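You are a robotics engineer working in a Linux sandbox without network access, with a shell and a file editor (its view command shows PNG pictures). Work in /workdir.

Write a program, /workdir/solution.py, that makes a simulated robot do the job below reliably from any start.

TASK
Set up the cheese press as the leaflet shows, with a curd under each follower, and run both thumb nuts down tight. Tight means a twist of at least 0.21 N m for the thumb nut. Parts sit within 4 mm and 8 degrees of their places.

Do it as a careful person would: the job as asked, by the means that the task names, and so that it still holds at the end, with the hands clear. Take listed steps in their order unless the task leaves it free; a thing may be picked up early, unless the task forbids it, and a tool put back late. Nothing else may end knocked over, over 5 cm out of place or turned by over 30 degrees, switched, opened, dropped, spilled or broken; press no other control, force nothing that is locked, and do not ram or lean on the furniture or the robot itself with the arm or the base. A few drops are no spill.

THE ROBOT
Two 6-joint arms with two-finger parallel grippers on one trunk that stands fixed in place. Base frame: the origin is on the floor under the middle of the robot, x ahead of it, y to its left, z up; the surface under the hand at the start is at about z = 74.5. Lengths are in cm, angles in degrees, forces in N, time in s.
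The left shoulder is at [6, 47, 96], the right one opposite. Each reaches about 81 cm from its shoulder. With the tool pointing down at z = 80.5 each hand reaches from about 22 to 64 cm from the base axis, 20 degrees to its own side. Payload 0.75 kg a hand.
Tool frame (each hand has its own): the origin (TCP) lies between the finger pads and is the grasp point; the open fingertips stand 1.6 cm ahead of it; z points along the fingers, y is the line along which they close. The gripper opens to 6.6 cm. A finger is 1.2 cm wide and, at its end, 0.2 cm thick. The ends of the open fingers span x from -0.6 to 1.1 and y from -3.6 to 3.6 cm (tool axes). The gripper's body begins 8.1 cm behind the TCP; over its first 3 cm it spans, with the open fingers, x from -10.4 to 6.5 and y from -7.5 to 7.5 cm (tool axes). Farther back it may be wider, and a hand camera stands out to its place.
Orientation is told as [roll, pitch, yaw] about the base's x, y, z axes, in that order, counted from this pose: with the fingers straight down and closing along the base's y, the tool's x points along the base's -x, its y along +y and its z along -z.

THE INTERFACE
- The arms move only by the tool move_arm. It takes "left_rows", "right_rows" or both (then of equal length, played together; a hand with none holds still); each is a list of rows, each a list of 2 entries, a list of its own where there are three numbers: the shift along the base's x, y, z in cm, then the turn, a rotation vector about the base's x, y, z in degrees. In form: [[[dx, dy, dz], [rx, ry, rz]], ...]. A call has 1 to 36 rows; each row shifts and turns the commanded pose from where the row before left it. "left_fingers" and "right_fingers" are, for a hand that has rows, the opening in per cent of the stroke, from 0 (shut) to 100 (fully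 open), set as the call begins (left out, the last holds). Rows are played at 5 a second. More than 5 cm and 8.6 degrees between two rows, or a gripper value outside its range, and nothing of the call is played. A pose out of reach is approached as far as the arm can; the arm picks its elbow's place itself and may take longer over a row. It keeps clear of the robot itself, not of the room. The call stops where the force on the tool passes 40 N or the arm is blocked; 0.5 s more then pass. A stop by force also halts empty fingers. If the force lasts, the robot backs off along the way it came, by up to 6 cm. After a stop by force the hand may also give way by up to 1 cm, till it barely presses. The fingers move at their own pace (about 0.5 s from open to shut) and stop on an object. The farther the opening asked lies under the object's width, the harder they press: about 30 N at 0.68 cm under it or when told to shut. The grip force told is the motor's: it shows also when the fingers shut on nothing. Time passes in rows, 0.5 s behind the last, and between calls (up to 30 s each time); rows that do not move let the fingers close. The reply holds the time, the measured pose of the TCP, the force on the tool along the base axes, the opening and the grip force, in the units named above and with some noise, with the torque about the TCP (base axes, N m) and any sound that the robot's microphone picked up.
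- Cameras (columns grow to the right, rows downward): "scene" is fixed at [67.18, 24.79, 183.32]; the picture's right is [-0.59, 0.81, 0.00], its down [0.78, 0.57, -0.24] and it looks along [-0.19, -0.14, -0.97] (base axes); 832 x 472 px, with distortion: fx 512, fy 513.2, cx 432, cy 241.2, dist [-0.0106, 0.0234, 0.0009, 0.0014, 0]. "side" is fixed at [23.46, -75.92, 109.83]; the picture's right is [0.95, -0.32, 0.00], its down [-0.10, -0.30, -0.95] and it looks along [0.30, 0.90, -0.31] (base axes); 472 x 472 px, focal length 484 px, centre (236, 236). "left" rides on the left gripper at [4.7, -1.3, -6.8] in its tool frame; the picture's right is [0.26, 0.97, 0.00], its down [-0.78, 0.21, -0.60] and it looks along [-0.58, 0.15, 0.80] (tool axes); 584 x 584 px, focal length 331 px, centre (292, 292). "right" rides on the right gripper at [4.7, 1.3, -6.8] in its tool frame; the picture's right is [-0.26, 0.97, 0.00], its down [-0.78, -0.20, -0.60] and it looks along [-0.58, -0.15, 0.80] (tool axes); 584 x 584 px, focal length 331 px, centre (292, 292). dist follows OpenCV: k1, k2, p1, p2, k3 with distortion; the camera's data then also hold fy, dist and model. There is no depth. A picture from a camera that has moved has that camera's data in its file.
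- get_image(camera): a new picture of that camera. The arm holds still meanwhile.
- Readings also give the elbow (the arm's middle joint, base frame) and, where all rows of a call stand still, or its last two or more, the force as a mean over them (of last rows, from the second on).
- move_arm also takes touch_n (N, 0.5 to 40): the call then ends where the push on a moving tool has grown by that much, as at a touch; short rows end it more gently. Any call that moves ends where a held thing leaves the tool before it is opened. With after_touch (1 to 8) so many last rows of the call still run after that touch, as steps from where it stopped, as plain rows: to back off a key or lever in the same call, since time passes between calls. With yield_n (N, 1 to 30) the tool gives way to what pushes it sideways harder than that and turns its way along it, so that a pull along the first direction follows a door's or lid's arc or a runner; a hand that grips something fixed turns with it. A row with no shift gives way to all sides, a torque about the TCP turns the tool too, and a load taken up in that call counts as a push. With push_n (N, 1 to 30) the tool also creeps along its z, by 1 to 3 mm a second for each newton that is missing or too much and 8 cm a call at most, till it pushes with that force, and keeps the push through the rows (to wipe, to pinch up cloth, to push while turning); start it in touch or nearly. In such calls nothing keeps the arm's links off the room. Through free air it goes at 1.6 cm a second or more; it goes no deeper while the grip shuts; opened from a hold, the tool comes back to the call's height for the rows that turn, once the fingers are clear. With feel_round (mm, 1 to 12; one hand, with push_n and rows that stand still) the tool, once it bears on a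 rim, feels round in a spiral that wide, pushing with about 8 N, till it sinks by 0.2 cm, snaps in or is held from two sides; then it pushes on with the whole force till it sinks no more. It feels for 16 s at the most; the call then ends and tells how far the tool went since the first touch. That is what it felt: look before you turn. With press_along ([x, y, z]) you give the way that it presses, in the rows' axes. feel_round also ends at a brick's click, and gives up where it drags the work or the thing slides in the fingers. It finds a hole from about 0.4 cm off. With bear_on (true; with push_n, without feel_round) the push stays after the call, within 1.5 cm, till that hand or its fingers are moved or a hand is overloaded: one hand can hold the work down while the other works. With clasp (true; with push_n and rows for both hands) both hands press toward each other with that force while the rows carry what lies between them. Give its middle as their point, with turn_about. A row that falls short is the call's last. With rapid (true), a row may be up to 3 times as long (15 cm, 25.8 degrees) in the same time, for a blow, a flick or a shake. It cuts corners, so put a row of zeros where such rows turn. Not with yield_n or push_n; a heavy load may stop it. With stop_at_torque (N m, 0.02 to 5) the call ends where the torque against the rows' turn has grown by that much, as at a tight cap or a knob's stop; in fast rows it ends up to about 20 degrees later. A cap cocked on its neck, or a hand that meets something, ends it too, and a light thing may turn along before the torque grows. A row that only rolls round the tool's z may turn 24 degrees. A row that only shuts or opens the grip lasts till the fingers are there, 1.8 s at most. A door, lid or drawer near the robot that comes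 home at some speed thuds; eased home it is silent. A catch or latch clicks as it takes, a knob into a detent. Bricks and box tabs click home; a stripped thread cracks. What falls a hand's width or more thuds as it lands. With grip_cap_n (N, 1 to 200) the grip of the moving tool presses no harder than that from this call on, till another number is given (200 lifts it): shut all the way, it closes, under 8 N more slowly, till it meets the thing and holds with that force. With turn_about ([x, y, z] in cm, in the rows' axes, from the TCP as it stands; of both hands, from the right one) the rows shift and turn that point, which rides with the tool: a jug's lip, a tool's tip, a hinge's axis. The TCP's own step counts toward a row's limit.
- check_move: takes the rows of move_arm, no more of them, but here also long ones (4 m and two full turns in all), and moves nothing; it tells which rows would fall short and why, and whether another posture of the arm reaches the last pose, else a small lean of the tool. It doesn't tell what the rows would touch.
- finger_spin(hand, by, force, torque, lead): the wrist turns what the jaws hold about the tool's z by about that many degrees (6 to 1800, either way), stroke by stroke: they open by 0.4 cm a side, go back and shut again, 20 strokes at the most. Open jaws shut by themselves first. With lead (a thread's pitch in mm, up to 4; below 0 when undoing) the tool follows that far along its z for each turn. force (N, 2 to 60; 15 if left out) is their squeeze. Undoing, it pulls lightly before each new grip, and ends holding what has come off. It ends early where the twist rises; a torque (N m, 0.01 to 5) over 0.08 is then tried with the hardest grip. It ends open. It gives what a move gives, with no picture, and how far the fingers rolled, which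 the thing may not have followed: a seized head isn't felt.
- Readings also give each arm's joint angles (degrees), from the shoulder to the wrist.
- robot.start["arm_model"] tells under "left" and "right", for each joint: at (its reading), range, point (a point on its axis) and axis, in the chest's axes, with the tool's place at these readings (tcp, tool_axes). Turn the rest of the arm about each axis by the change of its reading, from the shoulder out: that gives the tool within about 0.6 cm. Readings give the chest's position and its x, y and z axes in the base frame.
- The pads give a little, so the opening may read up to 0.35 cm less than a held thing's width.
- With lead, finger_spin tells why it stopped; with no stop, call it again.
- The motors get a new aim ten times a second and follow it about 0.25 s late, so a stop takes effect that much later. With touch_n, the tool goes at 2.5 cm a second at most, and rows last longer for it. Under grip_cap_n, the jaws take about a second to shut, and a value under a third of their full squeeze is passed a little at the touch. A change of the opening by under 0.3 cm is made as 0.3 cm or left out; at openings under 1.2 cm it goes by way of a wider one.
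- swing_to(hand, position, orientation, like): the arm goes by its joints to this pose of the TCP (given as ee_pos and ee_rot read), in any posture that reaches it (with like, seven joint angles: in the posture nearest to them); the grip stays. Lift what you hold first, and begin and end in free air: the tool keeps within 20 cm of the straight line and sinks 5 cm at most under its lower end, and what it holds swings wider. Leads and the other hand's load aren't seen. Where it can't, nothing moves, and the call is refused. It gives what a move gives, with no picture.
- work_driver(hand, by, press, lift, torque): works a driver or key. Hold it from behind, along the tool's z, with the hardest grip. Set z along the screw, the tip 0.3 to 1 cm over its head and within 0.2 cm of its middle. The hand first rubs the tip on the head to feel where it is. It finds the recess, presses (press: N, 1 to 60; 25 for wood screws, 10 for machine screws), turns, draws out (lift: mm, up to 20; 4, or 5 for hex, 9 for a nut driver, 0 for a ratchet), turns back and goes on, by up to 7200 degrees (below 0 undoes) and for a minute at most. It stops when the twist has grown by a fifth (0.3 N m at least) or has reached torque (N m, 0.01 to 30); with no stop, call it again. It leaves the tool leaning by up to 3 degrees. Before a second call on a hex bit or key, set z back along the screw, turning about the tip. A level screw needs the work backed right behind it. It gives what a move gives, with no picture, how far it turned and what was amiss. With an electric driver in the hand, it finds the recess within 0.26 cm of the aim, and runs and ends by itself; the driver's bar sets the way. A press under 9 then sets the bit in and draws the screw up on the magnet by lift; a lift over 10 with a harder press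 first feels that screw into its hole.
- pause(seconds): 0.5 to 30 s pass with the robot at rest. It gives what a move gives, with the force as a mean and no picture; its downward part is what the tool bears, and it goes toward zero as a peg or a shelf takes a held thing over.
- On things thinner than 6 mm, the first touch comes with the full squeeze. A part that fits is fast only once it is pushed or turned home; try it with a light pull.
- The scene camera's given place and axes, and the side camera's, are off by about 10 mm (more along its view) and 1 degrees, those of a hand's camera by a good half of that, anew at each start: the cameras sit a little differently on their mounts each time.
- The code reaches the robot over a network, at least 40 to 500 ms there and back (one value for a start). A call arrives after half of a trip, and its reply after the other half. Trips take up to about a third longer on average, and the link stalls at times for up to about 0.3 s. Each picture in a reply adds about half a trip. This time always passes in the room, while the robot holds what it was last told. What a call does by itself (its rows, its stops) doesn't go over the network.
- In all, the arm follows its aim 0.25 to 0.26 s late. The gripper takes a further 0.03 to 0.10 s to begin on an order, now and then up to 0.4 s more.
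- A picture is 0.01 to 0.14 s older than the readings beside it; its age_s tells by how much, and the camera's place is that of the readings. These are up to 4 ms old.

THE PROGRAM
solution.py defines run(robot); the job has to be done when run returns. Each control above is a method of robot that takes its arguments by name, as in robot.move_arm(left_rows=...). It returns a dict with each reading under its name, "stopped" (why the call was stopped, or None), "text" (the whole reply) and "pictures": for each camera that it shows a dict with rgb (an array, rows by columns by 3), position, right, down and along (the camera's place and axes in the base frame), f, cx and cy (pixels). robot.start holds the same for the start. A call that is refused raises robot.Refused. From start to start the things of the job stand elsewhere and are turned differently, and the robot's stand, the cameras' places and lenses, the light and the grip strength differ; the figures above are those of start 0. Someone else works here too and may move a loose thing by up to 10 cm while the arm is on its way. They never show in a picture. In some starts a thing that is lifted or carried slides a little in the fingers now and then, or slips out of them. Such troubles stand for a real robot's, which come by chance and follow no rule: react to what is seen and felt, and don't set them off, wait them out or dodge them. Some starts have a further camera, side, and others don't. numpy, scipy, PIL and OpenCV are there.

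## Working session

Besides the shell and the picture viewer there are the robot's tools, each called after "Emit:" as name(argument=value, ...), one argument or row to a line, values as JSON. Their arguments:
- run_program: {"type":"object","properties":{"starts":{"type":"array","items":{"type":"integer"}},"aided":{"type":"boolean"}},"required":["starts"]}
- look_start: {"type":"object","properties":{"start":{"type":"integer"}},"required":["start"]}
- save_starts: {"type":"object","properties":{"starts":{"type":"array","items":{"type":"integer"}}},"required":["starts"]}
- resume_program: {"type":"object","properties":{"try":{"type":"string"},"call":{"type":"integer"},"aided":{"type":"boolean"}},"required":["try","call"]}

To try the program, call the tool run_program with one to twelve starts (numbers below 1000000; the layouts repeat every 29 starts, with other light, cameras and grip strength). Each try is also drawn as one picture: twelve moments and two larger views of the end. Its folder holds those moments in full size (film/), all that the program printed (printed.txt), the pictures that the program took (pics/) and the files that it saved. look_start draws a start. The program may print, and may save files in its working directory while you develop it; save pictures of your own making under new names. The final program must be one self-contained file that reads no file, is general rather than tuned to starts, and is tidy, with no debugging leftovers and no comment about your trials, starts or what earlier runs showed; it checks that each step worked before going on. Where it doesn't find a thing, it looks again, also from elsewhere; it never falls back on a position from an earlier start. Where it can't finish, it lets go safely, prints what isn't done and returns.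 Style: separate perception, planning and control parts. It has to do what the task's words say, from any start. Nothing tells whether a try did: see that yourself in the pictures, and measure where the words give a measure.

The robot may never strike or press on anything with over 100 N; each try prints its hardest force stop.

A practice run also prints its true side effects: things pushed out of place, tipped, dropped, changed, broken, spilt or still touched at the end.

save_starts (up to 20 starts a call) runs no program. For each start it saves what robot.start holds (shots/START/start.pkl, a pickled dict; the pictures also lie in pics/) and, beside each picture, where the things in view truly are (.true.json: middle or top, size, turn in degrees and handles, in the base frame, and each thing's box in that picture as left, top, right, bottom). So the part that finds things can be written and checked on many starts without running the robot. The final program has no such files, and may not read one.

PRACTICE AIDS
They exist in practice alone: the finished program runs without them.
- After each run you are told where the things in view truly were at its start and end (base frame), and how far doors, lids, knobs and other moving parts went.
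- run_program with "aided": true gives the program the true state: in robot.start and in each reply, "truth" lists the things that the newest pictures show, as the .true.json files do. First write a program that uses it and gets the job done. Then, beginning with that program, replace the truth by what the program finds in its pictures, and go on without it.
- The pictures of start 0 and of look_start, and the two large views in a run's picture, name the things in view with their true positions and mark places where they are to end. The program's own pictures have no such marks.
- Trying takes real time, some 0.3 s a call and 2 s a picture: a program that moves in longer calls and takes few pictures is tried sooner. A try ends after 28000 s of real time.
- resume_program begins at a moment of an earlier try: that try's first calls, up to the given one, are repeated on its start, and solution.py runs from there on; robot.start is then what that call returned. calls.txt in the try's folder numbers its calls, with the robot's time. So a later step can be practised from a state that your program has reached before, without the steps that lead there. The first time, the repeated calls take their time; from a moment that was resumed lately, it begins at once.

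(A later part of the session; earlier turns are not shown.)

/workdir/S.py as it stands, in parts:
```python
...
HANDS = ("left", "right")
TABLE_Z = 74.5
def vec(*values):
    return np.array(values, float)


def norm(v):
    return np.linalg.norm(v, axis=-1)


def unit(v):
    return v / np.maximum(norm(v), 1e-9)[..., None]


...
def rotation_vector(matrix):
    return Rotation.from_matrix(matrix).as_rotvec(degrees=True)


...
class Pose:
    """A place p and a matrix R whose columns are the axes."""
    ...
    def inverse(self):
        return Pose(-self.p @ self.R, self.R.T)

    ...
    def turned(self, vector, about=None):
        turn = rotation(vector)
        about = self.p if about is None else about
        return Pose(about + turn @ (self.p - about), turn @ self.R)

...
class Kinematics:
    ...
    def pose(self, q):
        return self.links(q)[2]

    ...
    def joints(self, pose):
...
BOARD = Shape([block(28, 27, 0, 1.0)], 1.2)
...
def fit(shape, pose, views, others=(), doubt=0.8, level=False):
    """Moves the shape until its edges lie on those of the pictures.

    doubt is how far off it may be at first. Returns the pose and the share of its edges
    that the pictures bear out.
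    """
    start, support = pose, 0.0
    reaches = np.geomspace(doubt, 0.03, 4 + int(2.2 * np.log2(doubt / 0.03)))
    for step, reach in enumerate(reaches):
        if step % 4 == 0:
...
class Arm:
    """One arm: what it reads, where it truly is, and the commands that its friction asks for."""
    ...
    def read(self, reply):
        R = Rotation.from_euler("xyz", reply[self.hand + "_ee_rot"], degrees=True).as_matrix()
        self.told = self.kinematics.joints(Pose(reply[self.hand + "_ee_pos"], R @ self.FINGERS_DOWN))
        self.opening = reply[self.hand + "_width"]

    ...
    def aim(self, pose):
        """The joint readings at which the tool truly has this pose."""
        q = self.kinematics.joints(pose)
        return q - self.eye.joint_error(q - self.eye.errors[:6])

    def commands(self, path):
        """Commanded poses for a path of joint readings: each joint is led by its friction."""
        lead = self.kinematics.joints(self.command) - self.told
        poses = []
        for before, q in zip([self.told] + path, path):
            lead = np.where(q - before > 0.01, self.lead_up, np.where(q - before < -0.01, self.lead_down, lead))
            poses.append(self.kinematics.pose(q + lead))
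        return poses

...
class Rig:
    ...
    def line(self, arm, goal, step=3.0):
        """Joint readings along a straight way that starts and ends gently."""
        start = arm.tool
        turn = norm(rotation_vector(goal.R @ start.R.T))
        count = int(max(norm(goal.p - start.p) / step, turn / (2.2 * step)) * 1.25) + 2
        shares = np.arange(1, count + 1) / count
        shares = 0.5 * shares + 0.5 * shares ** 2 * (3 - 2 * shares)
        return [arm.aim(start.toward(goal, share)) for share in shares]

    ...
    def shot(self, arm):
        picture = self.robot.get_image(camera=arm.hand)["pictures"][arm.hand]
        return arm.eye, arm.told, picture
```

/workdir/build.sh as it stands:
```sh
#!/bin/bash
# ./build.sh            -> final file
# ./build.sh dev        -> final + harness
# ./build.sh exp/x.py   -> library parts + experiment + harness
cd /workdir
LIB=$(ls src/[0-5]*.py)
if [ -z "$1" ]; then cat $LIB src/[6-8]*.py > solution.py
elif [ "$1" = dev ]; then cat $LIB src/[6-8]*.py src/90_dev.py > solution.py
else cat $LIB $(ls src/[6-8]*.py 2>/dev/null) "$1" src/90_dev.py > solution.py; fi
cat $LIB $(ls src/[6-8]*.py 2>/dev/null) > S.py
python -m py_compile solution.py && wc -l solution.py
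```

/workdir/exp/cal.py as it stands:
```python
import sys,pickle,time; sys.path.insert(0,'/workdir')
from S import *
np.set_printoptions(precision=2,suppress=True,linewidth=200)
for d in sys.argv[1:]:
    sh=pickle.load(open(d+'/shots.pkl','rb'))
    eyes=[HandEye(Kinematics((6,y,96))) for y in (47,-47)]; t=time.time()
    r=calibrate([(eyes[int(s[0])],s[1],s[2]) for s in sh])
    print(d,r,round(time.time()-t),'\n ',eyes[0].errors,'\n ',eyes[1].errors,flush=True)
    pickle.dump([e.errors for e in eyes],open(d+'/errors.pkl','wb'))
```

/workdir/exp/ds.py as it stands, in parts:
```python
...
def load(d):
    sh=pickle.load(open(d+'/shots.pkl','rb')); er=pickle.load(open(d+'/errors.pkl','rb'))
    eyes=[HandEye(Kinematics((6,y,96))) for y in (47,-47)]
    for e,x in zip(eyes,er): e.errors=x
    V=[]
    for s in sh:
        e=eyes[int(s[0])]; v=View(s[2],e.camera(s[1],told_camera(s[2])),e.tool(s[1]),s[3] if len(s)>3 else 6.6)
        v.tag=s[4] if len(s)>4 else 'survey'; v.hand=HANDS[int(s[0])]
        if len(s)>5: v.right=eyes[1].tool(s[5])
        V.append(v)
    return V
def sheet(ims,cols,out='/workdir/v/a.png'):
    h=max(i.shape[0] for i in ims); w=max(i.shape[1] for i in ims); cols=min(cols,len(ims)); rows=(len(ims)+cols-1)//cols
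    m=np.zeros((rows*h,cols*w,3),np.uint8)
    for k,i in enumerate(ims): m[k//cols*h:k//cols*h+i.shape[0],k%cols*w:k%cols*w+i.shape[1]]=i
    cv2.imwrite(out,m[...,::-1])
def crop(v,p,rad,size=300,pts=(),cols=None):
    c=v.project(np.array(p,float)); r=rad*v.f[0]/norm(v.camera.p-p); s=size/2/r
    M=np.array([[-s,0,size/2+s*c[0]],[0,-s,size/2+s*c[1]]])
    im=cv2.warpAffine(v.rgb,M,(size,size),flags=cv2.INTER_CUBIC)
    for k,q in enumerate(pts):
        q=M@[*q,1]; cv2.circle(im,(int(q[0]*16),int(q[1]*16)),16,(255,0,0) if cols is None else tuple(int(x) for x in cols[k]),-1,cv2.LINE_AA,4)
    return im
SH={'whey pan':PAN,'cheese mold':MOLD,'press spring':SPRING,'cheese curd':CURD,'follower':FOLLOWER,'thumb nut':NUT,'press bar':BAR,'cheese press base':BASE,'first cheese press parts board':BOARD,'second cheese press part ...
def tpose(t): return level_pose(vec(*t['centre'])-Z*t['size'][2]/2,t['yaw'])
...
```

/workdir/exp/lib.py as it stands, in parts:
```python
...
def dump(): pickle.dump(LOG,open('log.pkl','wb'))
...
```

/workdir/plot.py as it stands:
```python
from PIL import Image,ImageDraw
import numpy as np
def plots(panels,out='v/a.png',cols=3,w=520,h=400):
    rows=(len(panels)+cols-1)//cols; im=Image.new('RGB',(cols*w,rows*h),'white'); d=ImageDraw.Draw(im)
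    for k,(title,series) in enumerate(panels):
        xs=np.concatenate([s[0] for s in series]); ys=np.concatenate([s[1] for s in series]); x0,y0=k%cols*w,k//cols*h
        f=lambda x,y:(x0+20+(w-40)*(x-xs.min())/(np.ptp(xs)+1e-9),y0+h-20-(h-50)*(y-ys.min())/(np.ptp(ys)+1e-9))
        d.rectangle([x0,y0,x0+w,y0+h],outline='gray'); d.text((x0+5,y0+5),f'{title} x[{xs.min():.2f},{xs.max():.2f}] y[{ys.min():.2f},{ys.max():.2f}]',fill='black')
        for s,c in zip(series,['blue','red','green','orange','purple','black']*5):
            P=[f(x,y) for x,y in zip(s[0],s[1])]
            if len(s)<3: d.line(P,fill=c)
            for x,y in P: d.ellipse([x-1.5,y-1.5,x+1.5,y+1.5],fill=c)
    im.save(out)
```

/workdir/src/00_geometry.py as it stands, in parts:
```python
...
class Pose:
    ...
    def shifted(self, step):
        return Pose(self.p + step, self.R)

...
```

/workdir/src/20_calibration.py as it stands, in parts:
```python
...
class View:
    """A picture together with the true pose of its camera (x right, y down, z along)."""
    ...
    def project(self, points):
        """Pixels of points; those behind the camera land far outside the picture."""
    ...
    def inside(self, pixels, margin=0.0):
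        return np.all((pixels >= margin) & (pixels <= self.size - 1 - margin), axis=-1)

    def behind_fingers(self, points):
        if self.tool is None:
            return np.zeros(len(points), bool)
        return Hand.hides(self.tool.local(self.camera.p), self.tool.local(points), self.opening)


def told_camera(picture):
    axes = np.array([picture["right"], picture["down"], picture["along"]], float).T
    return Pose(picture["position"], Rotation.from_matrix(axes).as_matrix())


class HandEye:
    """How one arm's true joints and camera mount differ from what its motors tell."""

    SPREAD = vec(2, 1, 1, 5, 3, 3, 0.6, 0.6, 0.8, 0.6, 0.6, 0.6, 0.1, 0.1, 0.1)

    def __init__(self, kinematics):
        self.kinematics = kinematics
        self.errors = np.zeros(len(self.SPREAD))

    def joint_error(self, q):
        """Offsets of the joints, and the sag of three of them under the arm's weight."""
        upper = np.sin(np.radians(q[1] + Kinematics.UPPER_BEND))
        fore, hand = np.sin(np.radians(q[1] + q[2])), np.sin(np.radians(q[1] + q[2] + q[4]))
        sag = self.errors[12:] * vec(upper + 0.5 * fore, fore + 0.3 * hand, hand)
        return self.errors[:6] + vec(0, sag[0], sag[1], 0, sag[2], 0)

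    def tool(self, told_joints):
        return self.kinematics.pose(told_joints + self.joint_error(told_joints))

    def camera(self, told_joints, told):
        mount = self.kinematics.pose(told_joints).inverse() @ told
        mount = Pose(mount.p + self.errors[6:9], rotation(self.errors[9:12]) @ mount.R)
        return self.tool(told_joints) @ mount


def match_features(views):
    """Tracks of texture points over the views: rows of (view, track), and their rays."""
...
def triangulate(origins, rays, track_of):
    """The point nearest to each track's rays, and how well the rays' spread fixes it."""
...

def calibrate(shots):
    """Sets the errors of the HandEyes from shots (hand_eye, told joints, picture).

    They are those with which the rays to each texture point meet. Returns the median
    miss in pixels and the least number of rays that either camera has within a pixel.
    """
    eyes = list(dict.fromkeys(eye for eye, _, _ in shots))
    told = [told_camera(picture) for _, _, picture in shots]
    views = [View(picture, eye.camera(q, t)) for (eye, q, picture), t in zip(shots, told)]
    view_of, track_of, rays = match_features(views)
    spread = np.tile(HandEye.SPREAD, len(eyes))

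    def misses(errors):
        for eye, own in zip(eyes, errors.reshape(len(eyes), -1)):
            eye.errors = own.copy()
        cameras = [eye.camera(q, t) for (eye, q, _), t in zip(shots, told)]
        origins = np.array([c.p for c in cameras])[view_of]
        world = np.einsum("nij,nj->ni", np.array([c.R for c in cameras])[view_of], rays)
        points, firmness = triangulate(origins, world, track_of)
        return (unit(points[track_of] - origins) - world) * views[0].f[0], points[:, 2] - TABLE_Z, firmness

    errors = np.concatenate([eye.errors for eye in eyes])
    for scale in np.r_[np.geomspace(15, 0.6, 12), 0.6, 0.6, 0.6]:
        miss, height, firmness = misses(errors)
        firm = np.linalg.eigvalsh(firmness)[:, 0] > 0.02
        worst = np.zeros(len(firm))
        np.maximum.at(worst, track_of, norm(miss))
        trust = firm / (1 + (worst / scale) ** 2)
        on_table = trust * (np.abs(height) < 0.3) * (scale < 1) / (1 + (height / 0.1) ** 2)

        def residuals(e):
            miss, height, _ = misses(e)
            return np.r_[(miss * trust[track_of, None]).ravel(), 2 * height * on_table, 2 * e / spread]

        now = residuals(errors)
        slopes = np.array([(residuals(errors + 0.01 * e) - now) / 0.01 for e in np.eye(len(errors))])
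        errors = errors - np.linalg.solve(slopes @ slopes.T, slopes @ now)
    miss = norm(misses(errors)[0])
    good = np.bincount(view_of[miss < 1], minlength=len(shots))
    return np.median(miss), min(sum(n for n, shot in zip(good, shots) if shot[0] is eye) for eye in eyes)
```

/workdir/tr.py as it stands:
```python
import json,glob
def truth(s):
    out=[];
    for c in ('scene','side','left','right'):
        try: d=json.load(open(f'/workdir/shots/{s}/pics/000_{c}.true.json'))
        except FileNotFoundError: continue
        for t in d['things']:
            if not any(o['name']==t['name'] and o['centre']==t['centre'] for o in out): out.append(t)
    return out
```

View /workdir/v/a.png

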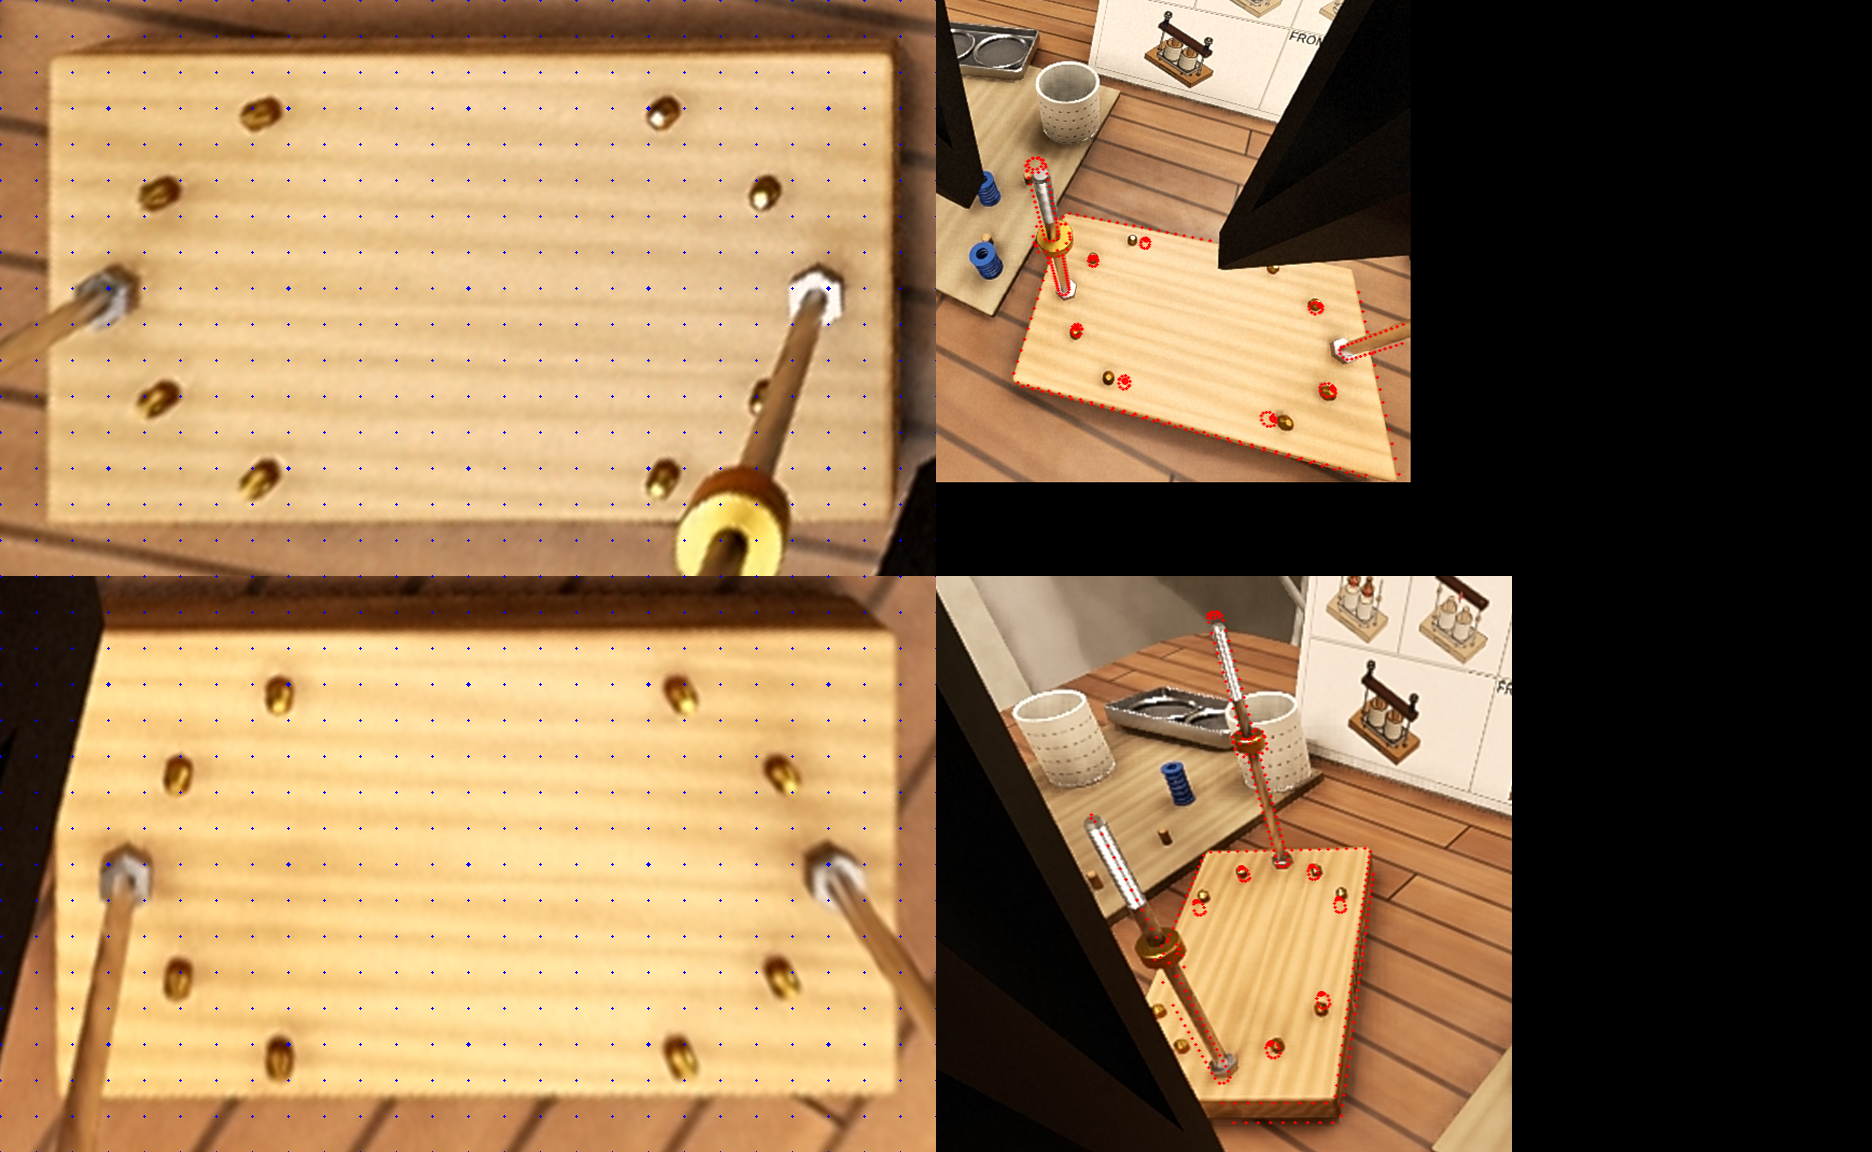

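```bash
cd /workdir; export OMP_NUM_THREADS=1; python - <<'EOF'
s=open('/workdir/src/20_calibration.py').read()
s=s.replace('''        self.errors = np.zeros(len(self.SPREAD))
''','''        self.errors = np.zeros(len(self.SPREAD))
        self.stand = Pose()
''')
s=s.replace('''        return self.kinematics.pose(told_joints + self.joint_error(told_joints))
''','''        return self.stand @ self.kinematics.pose(told_joints + self.joint_error(told_joints))

    def told_joints(self, tool):
        """The joint readings at which the tool truly has this pose."""
        q = self.kinematics.joints(self.stand.inverse() @ tool)
        return q - self.joint_error(q - self.errors[:6])
''')
s=s.replace('"""How one arm\'s true joints and camera mount differ from what its motors tell."""','"""How one arm\'s true joints, camera mount and stand differ from what its motors tell."""')
a=s.index('def calibrate')
s=s[:a]+'''def calibrate(shots):
    """Sets the errors of the HandEyes from shots (hand_eye, told joints, picture).

    They are those with which the rays to each texture point meet and the table is level.
    Returns the median miss in pixels, the number of sound rays of the poorer camera, and
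    the texture points.
    """
    eyes = list(dict.fromkeys(eye for eye, _, _ in shots))
    told = [told_camera(picture) for _, _, picture in shots]
    views = [View(picture, camera) for (_, _, picture), camera in zip(shots, told)]
    view_of, track_of, rays = match_features(views)
    spread = np.r_[np.ones(3), np.tile(HandEye.SPREAD, len(eyes))]

    def misses(errors):
        for eye, own in zip(eyes, errors[3:].reshape(len(eyes), -1)):
            eye.errors = own.copy()
            eye.stand = Pose(Z * errors[0]).turned([errors[1], errors[2], 0], vec(45, 0, TABLE_Z))
        cameras = [eye.camera(q, t) for (eye, q, _), t in zip(shots, told)]
        origins = np.array([c.p for c in cameras])[view_of]
        world = np.einsum("nij,nj->ni", np.array([c.R for c in cameras])[view_of], rays)
        points, firmness = triangulate(origins, world, track_of)
        return (unit(points[track_of] - origins) - world) * views[0].f[0], points, firmness

    errors = np.zeros(len(spread))
    for scale in np.r_[np.geomspace(15, 0.6, 12), 0.6, 0.6, 0.6]:
        miss, points, firmness = misses(errors)
        worst = np.zeros(len(points))
        np.maximum.at(worst, track_of, norm(miss))
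        trust = (np.linalg.eigvalsh(firmness)[:, 0] > 0.02) / (1 + (worst / scale) ** 2)
        band = 0.15 * scale
        on_table = 0.25 * trust / band / (1 + ((points[:, 2] - TABLE_Z) / band) ** 2)

        def residuals(e):
            miss, points, _ = misses(e)
            return np.r_[(miss * trust[track_of, None]).ravel(), (points[:, 2] - TABLE_Z) * on_table, 1.5 * e / spread]

        now = residuals(errors)
        slopes = np.array([(residuals(errors + 0.01 * e) - now) / 0.01 for e in np.eye(len(errors))])
        errors = errors - np.linalg.solve(slopes @ slopes.T, slopes @ now)
    miss, points, _ = misses(errors)
    sound = np.bincount(view_of[norm(miss) < 1], minlength=len(shots))
    fewest = min(sum(n for n, shot in zip(sound, shots) if shot[0] is eye) for eye in eyes)
    return np.median(norm(miss)), fewest, points[trust > 0.3]
'''
open('/workdir/src/20_calibration.py','w').write(s)
s=open('/workdir/src/50_control.py').read()
a=s.index('    def aim'); b=s.index('    def commands')
s=s[:a]+s[b:]
s=s.replace('arm.aim(','arm.eye.told_joints(')
open('/workdir/src/50_control.py','w').write(s)
s=open('/workdir/exp/cal.py').read()
s=s.replace("for s in sh])","for s in sh if len(s)<5 or s[4]=='survey'])").replace("print(d,r,round(time.time()-t),'\\n ',eyes[0].errors,'\\n ',eyes[1].errors,flush=True)","z=r[2][:,2]-74.5; print(d,round(r[0],2),r[1],'table sd',np.median(abs(z[abs(z)<.3])).round(3),'stand',eyes[0].stand(vec(45,0,74.5))[2].round(2),rotation_vector(eyes[0].stand.R),'mount',eyes[0].errors[6:9],eyes[1].errors[6:9],flush=True)").replace("[e.errors for e in eyes]","[e.errors for e in eyes]+[eyes[0].stand.p,eyes[0].stand.R,r[2]]")
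open('/workdir/exp/cal.py','w').write(s)
s=open('/workdir/exp/ds.py').read()
s=s.replace("for e,x in zip(eyes,er): e.errors=x","for e,x in zip(eyes,er): e.errors=x; e.stand=Pose(er[2],er[3])")
open('/workdir/exp/ds.py','w').write(s)
import pickle,numpy as np
import sys; sys.path.insert(0,'/workdir')
from S import *
for st in (0,1,19):
    L=pickle.load(open(f'/workdir/runs/006_start{st}/log.pkl','rb')); out=[]
    for d in L:
        for c,p in d['pictures'].items():
            if c in HANDS and d['tag']!='start': out.append((c=='right',Arm(c,d).told,p))
    print(len(out)); pickle.dump(out,open(f'/workdir/runs/006_start{st}/shots.pkl','wb'))
EOF
./build.sh exp/e7.py; (python exp/cal.py runs/011_start{0,1,2,4,9,10} runs/012_start{0,16} runs/006_start0 > v/cal1.txt &  python exp/cal.py runs/011_start{12,13,14,16,23,27} runs/006_start{1,19} > v/cal2.txt; wait); cat v/cal1.txt v/cal2.txt
```

```text
44
44
44
772 solution.py
runs/011_start0 0.31 735 table sd 0.102 stand 74.45 [0.07 0.15 0.  ] mount [-0.24 -0.01  0.05] [ 0.27 -0.36 -0.19]
runs/011_start1 0.27 956 table sd 0.105 stand 74.41 [-0.07  0.09  0.  ] mount [-0.52  0.07  0.61] [-0.39 -0.34  0.99]
runs/011_start2 0.26 947 table sd 0.101 stand 74.72 [ 0.12 -0.14  0.  ] mount [ 0.5   0.03 -0.66] [-0.14 -0.44 -0.13]
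runs/011_start4 0.39 1110 table sd 0.094 stand 74.0 [-0.04  0.24  0.  ] mount [ 0.22  0.55 -0.22] [0.15 0.07 0.11]
runs/011_start9 0.27 1079 table sd 0.085 stand 74.61 [-0.17 -0.02  0.  ] mount [-0.33 -0.19  0.39] [ 0.57  0.42 -1.11]
runs/011_start10 0.31 839 table sd 0.085 stand 74.47 [-0.17 -0.01  0.  ] mount [-0.26 -0.06  1.33] [-0.75  0.51  0.77]
runs/012_start0 0.3 850 table sd 0.108 stand 74.43 [0.08 0.12 0.  ] mount [-0.23 -0.02  0.01] [ 0.26 -0.35 -0.23]
runs/012_start16 0.28 934 table sd 0.102 stand 74.43 [-0.11  0.08  0.  ] mount [ 0.09  0.13 -0.03] [ 0.33 -0.01  0.35]
runs/006_start0 0.47 4032 table sd 0.091 stand 74.26 [-0.08  0.14  0.  ] mount [-0.19 -0.03 -0.1 ] [ 0.2  -0.44 -0.18]
runs/011_start12 0.3 1280 table sd 0.099 stand 74.79 [ 0.18 -0.28  0.  ] mount [ 0.49 -0.46 -0.67] [-0.61  0.05  0.52]
runs/011_start13 0.26 1098 table sd 0.175 stand 74.28 [0.24 0.1  0.  ] mount [-0.56  0.31  0.21] [0.13 0.16 0.14]
runs/011_start14 0.28 1114 table sd 0.081 stand 74.76 [ 0.07 -0.    0.  ] mount [-0.49  0.49  1.29] [ 0.06  0.18 -0.87]
runs/011_start16 0.29 984 table sd 0.115 stand 74.4 [-0.21 -0.08  0.  ] mount [0.1  0.11 0.05] [ 0.39 -0.01  0.39]
runs/011_start23 0.27 1109 table sd 0.067 stand 74.41 [0.08 0.07 0.  ] mount [-0.17 -0.08 -0.19] [-0.79 -0.08  0.58]
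runs/011_start27 0.28 946 table sd 0.132 stand 74.54 [ 0.05 -0.01  0.  ] mount [-0.28 -0.08 -0.02] [ 0.35  0.08 -0.77]
runs/006_start1 0.34 4468 table sd 0.094 stand 74.5 [-0.08  0.05  0.  ] mount [-0.55  0.1   0.68] [-0.37 -0.36  1.02]
runs/006_start19 0.42 4379 table sd 0.115 stand 74.68 [ 0.14 -0.17  0.  ] mount [ 0.77  0.15 -0.96] [-0.55  0.25  0.48]
```

```bash
cd /workdir; export OMP_NUM_THREADS=1; cat > exp/a11.py <<'EOF'
from ds import *
from plot import plots
P=[]
for s in (0,1,2,4,9,10,12,13,14,16,23,27):
    V=load(f'runs/011_start{s}'); T=truth(s); out=f'{s:2d}'
    for t in [t for t in T if t['name'] in('cheese mold','follower') and t['tilt']==0]:
        q,sc=fit(SH[t['name']],tpose(t),V,doubt=1.0,level=True);  q,sc=fit(SH[t['name']],q,V,doubt=.4,level=True); out+=f" {t['name'][-4:]} {q.p-tpose(t).p}"
    print(out)
    pts=pickle.load(open(f'runs/011_start{s}/errors.pkl','rb'))[4]; pts=pts[abs(pts[:,2]-75)<3.5]
    if s in(0,4,13,27):
        im=np.full((420,900,3),255,np.uint8)
        for p in pts: cv2.circle(im,(int(450-p[1]*6),int(330-(p[2]-74.5)*100)),1,(int(np.clip((p[0]-20)*4,0,255)),0,0),-1)
        for z in(0,1,2): cv2.line(im,(0,330-z*100),(900,330-z*100),(0,200,0))
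        P.append(im)
sheet(P,2)
EOF
python exp/a11.py
```

```text
 0 mold [-1.08  0.09  0.09] mold [-1.    0.1  -0.02] ower [-0.96  0.03 -0.03]
 1 mold [ 0.09 -0.07 -0.05] ower [0.08 0.   0.01]
 2 ower [-0.11 -0.31 -0.14] mold [-0.19 -0.31 -0.03] ower [-0.05 -0.35 -0.27]
 4 mold [ 0.58  0.28 -0.  ] ower [0.72 0.34 0.07] mold [0.69 0.25 0.02] ower [0.78 0.37 0.01]
 9 mold [ 0.26 -0.32 -0.01] ower [-0.04 -0.19 -0.02] mold [ 0.26 -0.31 -0.04]
10 ower [0.77 0.07 0.02] mold [ 1.02  0.01 -0.32] ower [ 0.8  -0.02  0.01]
12 mold [-0.25 -0.24 -0.04] ower [-0.73 -0.49  0.08] mold [-0.34 -0.23 -0.03] ower [-0.73 -0.42  0.12]
13 mold [ 0.31 -0.02 -0.39] ower [ 0.28  0.05 -0.38] mold [ 0.32 -0.03 -0.33]
14 mold [ 0.22 -0.21 -0.17] ower [-0.39 -0.1   0.03] mold [-0.05 -0.37  0.03]
16 mold [-0.05 -0.01 -0.63] ower [-0.47 -0.04 -0.21] mold [-0.17 -0.02 -0.53]
23 mold [ 1.01 -0.32 -0.07] ower [ 0.38 -0.2  -0.  ] mold [ 0.87 -0.38 -0.1 ] ower [ 0.35 -0.29  0.01]
27 mold [ 0.06  0.01 -0.51] ower [-0.11  0.11 -0.36] mold [ 0.11  0.03 -0.48] ower [-0.08  0.04 -0.44]
```

View /workdir/v/a.png

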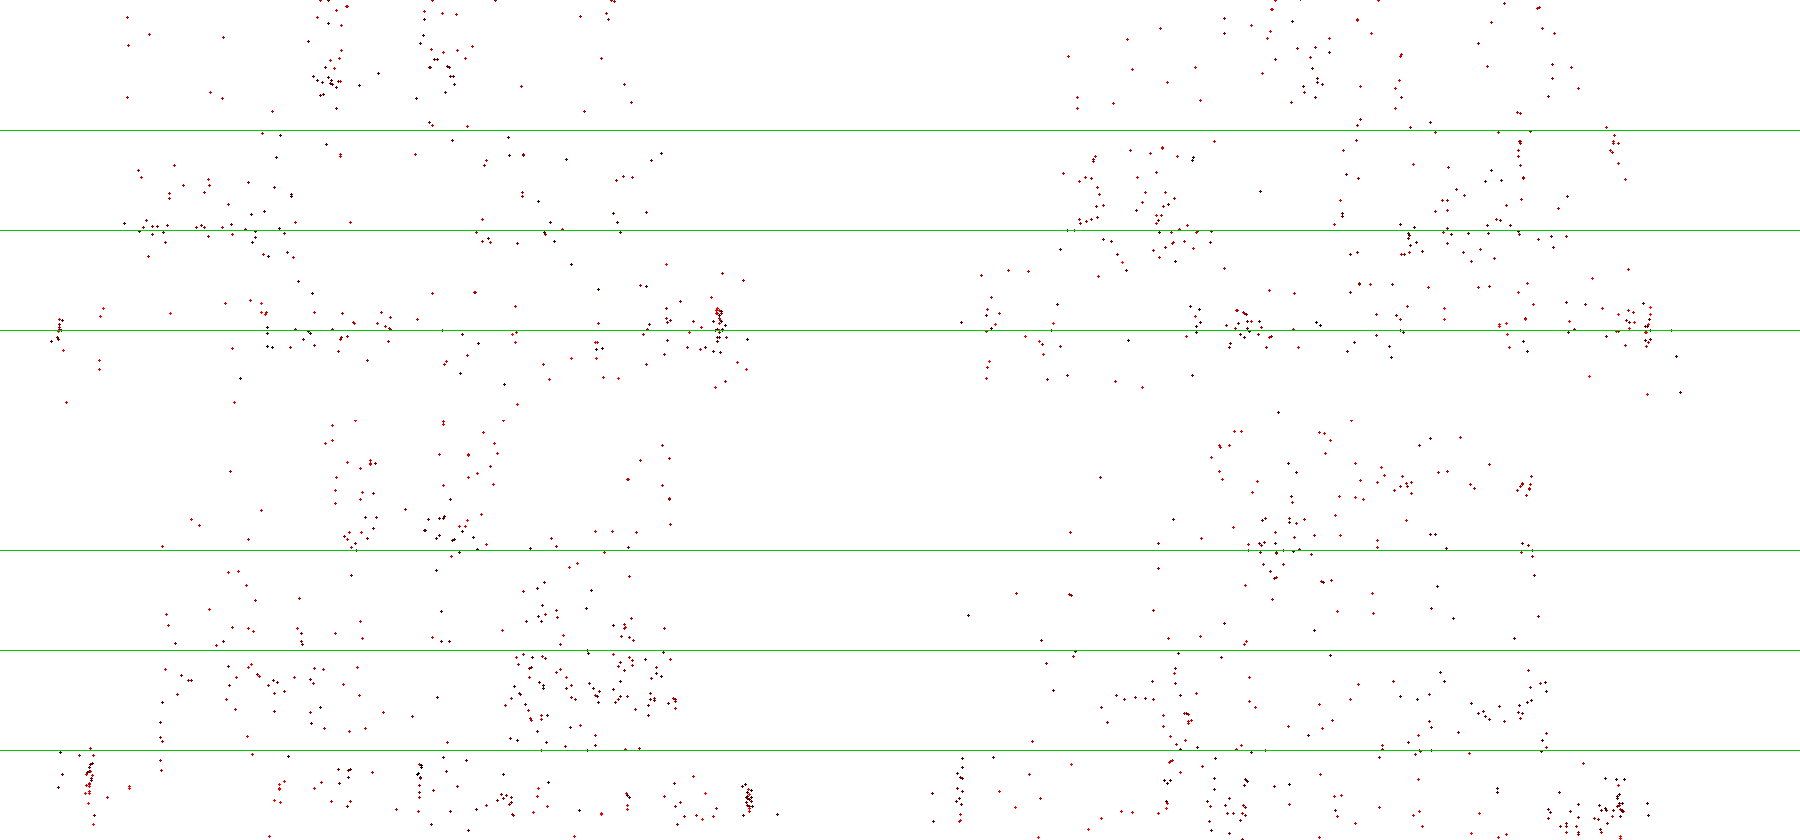

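```bash
cd /workdir; export OMP_NUM_THREADS=1; python - <<'EOF'
s=open('/workdir/src/20_calibration.py').read()
a=s.index('def calibrate')
s=s[:a]+'''def levelling(points):
    """The small motion that lays the table's texture points at the table's height."""
    points = points[np.abs(points[:, 2] - TABLE_Z) < 2]
    lifts, best = np.arange(-1, 1, 0.02), (-np.inf, Pose())
    for roll, pitch in itertools.product(np.arange(-0.6, 0.61, 0.05), repeat=2):
        tilt = Pose().turned([roll, pitch, 0], vec(45, 0, TABLE_Z))
        height = tilt(points)[:, 2] + lifts[:, None] - TABLE_Z
        on_table, on_boards = (np.exp(-((height - z) / 0.13) ** 2).sum(1) for z in (0, BOARD.height))
        score = on_table + 0.7 * on_boards - (height < -0.3).sum(1) - 20 * (roll ** 2 + pitch ** 2)
        if score.max() > best[0]:
            best = score.max(), tilt.shifted(Z * lifts[score.argmax()])
    return best[1]


def calibrate(shots):
    """Sets the errors of the HandEyes from shots (hand_eye, told joints, picture).

    They are those with which the rays to each texture point meet and the table is level.
    Returns the median miss in pixels, the number of sound rays of the poorer camera, and
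    the texture points.
    """
    eyes = list(dict.fromkeys(eye for eye, _, _ in shots))
    told = [told_camera(picture) for _, _, picture in shots]
    views = [View(picture, camera) for (_, _, picture), camera in zip(shots, told)]
    view_of, track_of, rays = match_features(views)
    spread = np.tile(HandEye.SPREAD, len(eyes))

    def misses(errors):
        for eye, own in zip(eyes, errors.reshape(len(eyes), -1)):
            eye.errors, eye.stand = own.copy(), Pose()
        cameras = [eye.camera(q, t) for (eye, q, _), t in zip(shots, told)]
        origins = np.array([c.p for c in cameras])[view_of]
        world = np.einsum("nij,nj->ni", np.array([c.R for c in cameras])[view_of], rays)
        points, firmness = triangulate(origins, world, track_of)
        return (unit(points[track_of] - origins) - world) * views[0].f[0], points, firmness

    def residuals(errors, trust):
        return np.r_[(misses(errors)[0] * trust[track_of, None]).ravel(), 1.5 * errors / spread]

    errors = np.zeros(len(spread))
    for scale in np.r_[np.geomspace(15, 0.6, 12), 0.6, 0.6, 0.6]:
        miss, points, firmness = misses(errors)
        worst = np.zeros(len(points))
        np.maximum.at(worst, track_of, norm(miss))
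        trust = (np.linalg.eigvalsh(firmness)[:, 0] > 0.02) / (1 + (worst / scale) ** 2)
        now = residuals(errors, trust)
        slopes = np.array([(residuals(errors + 0.01 * e, trust) - now) / 0.01 for e in np.eye(len(errors))])
        errors = errors - np.linalg.solve(slopes @ slopes.T, slopes @ now)
    miss, points, _ = misses(errors)
    stand = levelling(points[trust > 0.2])
    for eye in eyes:
        eye.stand = stand
    sound = np.bincount(view_of[norm(miss) < 1], minlength=len(shots))
    fewest = min(sum(n for n, shot in zip(sound, shots) if shot[0] is eye) for eye in eyes)
    return np.median(norm(miss)), fewest, stand(points[trust > 0.3])
'''
open('/workdir/src/20_calibration.py','w').write(s)
EOF
./build.sh exp/e7.py; (python exp/cal.py runs/011_start{0,1,2,4,9,10} runs/012_start{0,16} runs/006_start0 > v/cal1.txt &  python exp/cal.py runs/011_start{12,13,14,16,23,27} runs/006_start{1,19} > v/cal2.txt; wait); python exp/a11.py
```

```text
784 solution.py
 0 mold [-1.09  0.09  0.09] mold [-1.01  0.1  -0.01] ower [-0.97  0.03 -0.01]
 1 mold [ 0.1  -0.08  0.07] ower [ 0.09 -0.    0.07]
 2 ower [-0.13 -0.31  0.15] mold [-0.22 -0.28  0.01] ower [-0.08 -0.34  0.08]
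 4 mold [ 0.59  0.28 -0.03] ower [0.72 0.34 0.04] mold [0.68 0.25 0.02] ower [ 0.78  0.38 -0.01]
 9 mold [ 0.25 -0.31  0.02] ower [-0.05 -0.18  0.03] mold [ 0.25 -0.31 -0.01]
10 ower [0.77 0.06 0.14] mold [ 1.02 -0.02 -0.01] ower [ 0.79 -0.04  0.13]
12 mold [-0.26 -0.22  0.03] ower [-0.74 -0.48  0.43] mold [-0.35 -0.2   0.08] ower [-0.73 -0.41  0.48]
13 mold [ 0.28 -0.01 -0.03] ower [0.26 0.06 0.03] mold [ 0.29 -0.02 -0.08]
14 mold [ 0.22 -0.21 -0.09] ower [-0.39 -0.11  0.08] mold [-0.06 -0.38  0.1 ]
16 mold [-0.07 -0.06  0.13] ower [-0.48 -0.07  0.06] mold [-0.18 -0.06  0.13]
23 mold [ 1.   -0.33 -0.03] ower [ 0.37 -0.21 -0.01] mold [ 0.86 -0.38 -0.05] ower [ 0.34 -0.3   0.02]
27 mold [ 0.02  0.02 -0.02] ower [-0.14  0.1   0.11] mold [ 0.06  0.04 -0.01] ower [-0.11  0.05  0.12]
```

```bash
cd /workdir; export OMP_NUM_THREADS=1; cat > exp/a12.py <<'EOF'
from ds import *
V=load('runs/012_start0'); vs=[v for v in V if v.tag=='whey pan']; t=[t for t in truth(0) if t['name']=='whey pan'][0]
p=tpose(t).shifted(vec(-1.09,.1,.03)); 
ims=[crop(v,p([x,0,.5]),5.5,620) for v,x in zip(vs[1:5],(3,0,-3,0))][:3]
V=load('runs/011_start12')+load('runs/011_start2')+load('runs/011_start14')
for s,off in((12,(-.73,-.45,.4)),(14,(-.39,-.1,.1)),(23,(.35,-.3,0))):
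    V=load(f'runs/011_start{s}'); t=max([t for t in truth(s) if t['name']=='thumb nut'],key=lambda t:t['tilt']); c=vec(*t['centre'])+off
    vs=[v for v in V if v.inside(v.project(c),20) and not v.behind_fingers(c[None])[0]]; vs.sort(key=lambda v:norm(v.camera.p-c))
    sub=[crop(v,c,2.6,310) for v in (vs+vs)[:4]]; ims.append(np.vstack([np.hstack(sub[:2]),np.hstack(sub[2:])])); print(t['tilt'])
sheet(ims,3)
EOF
python exp/a12.py
```

```text
45
46
44
```

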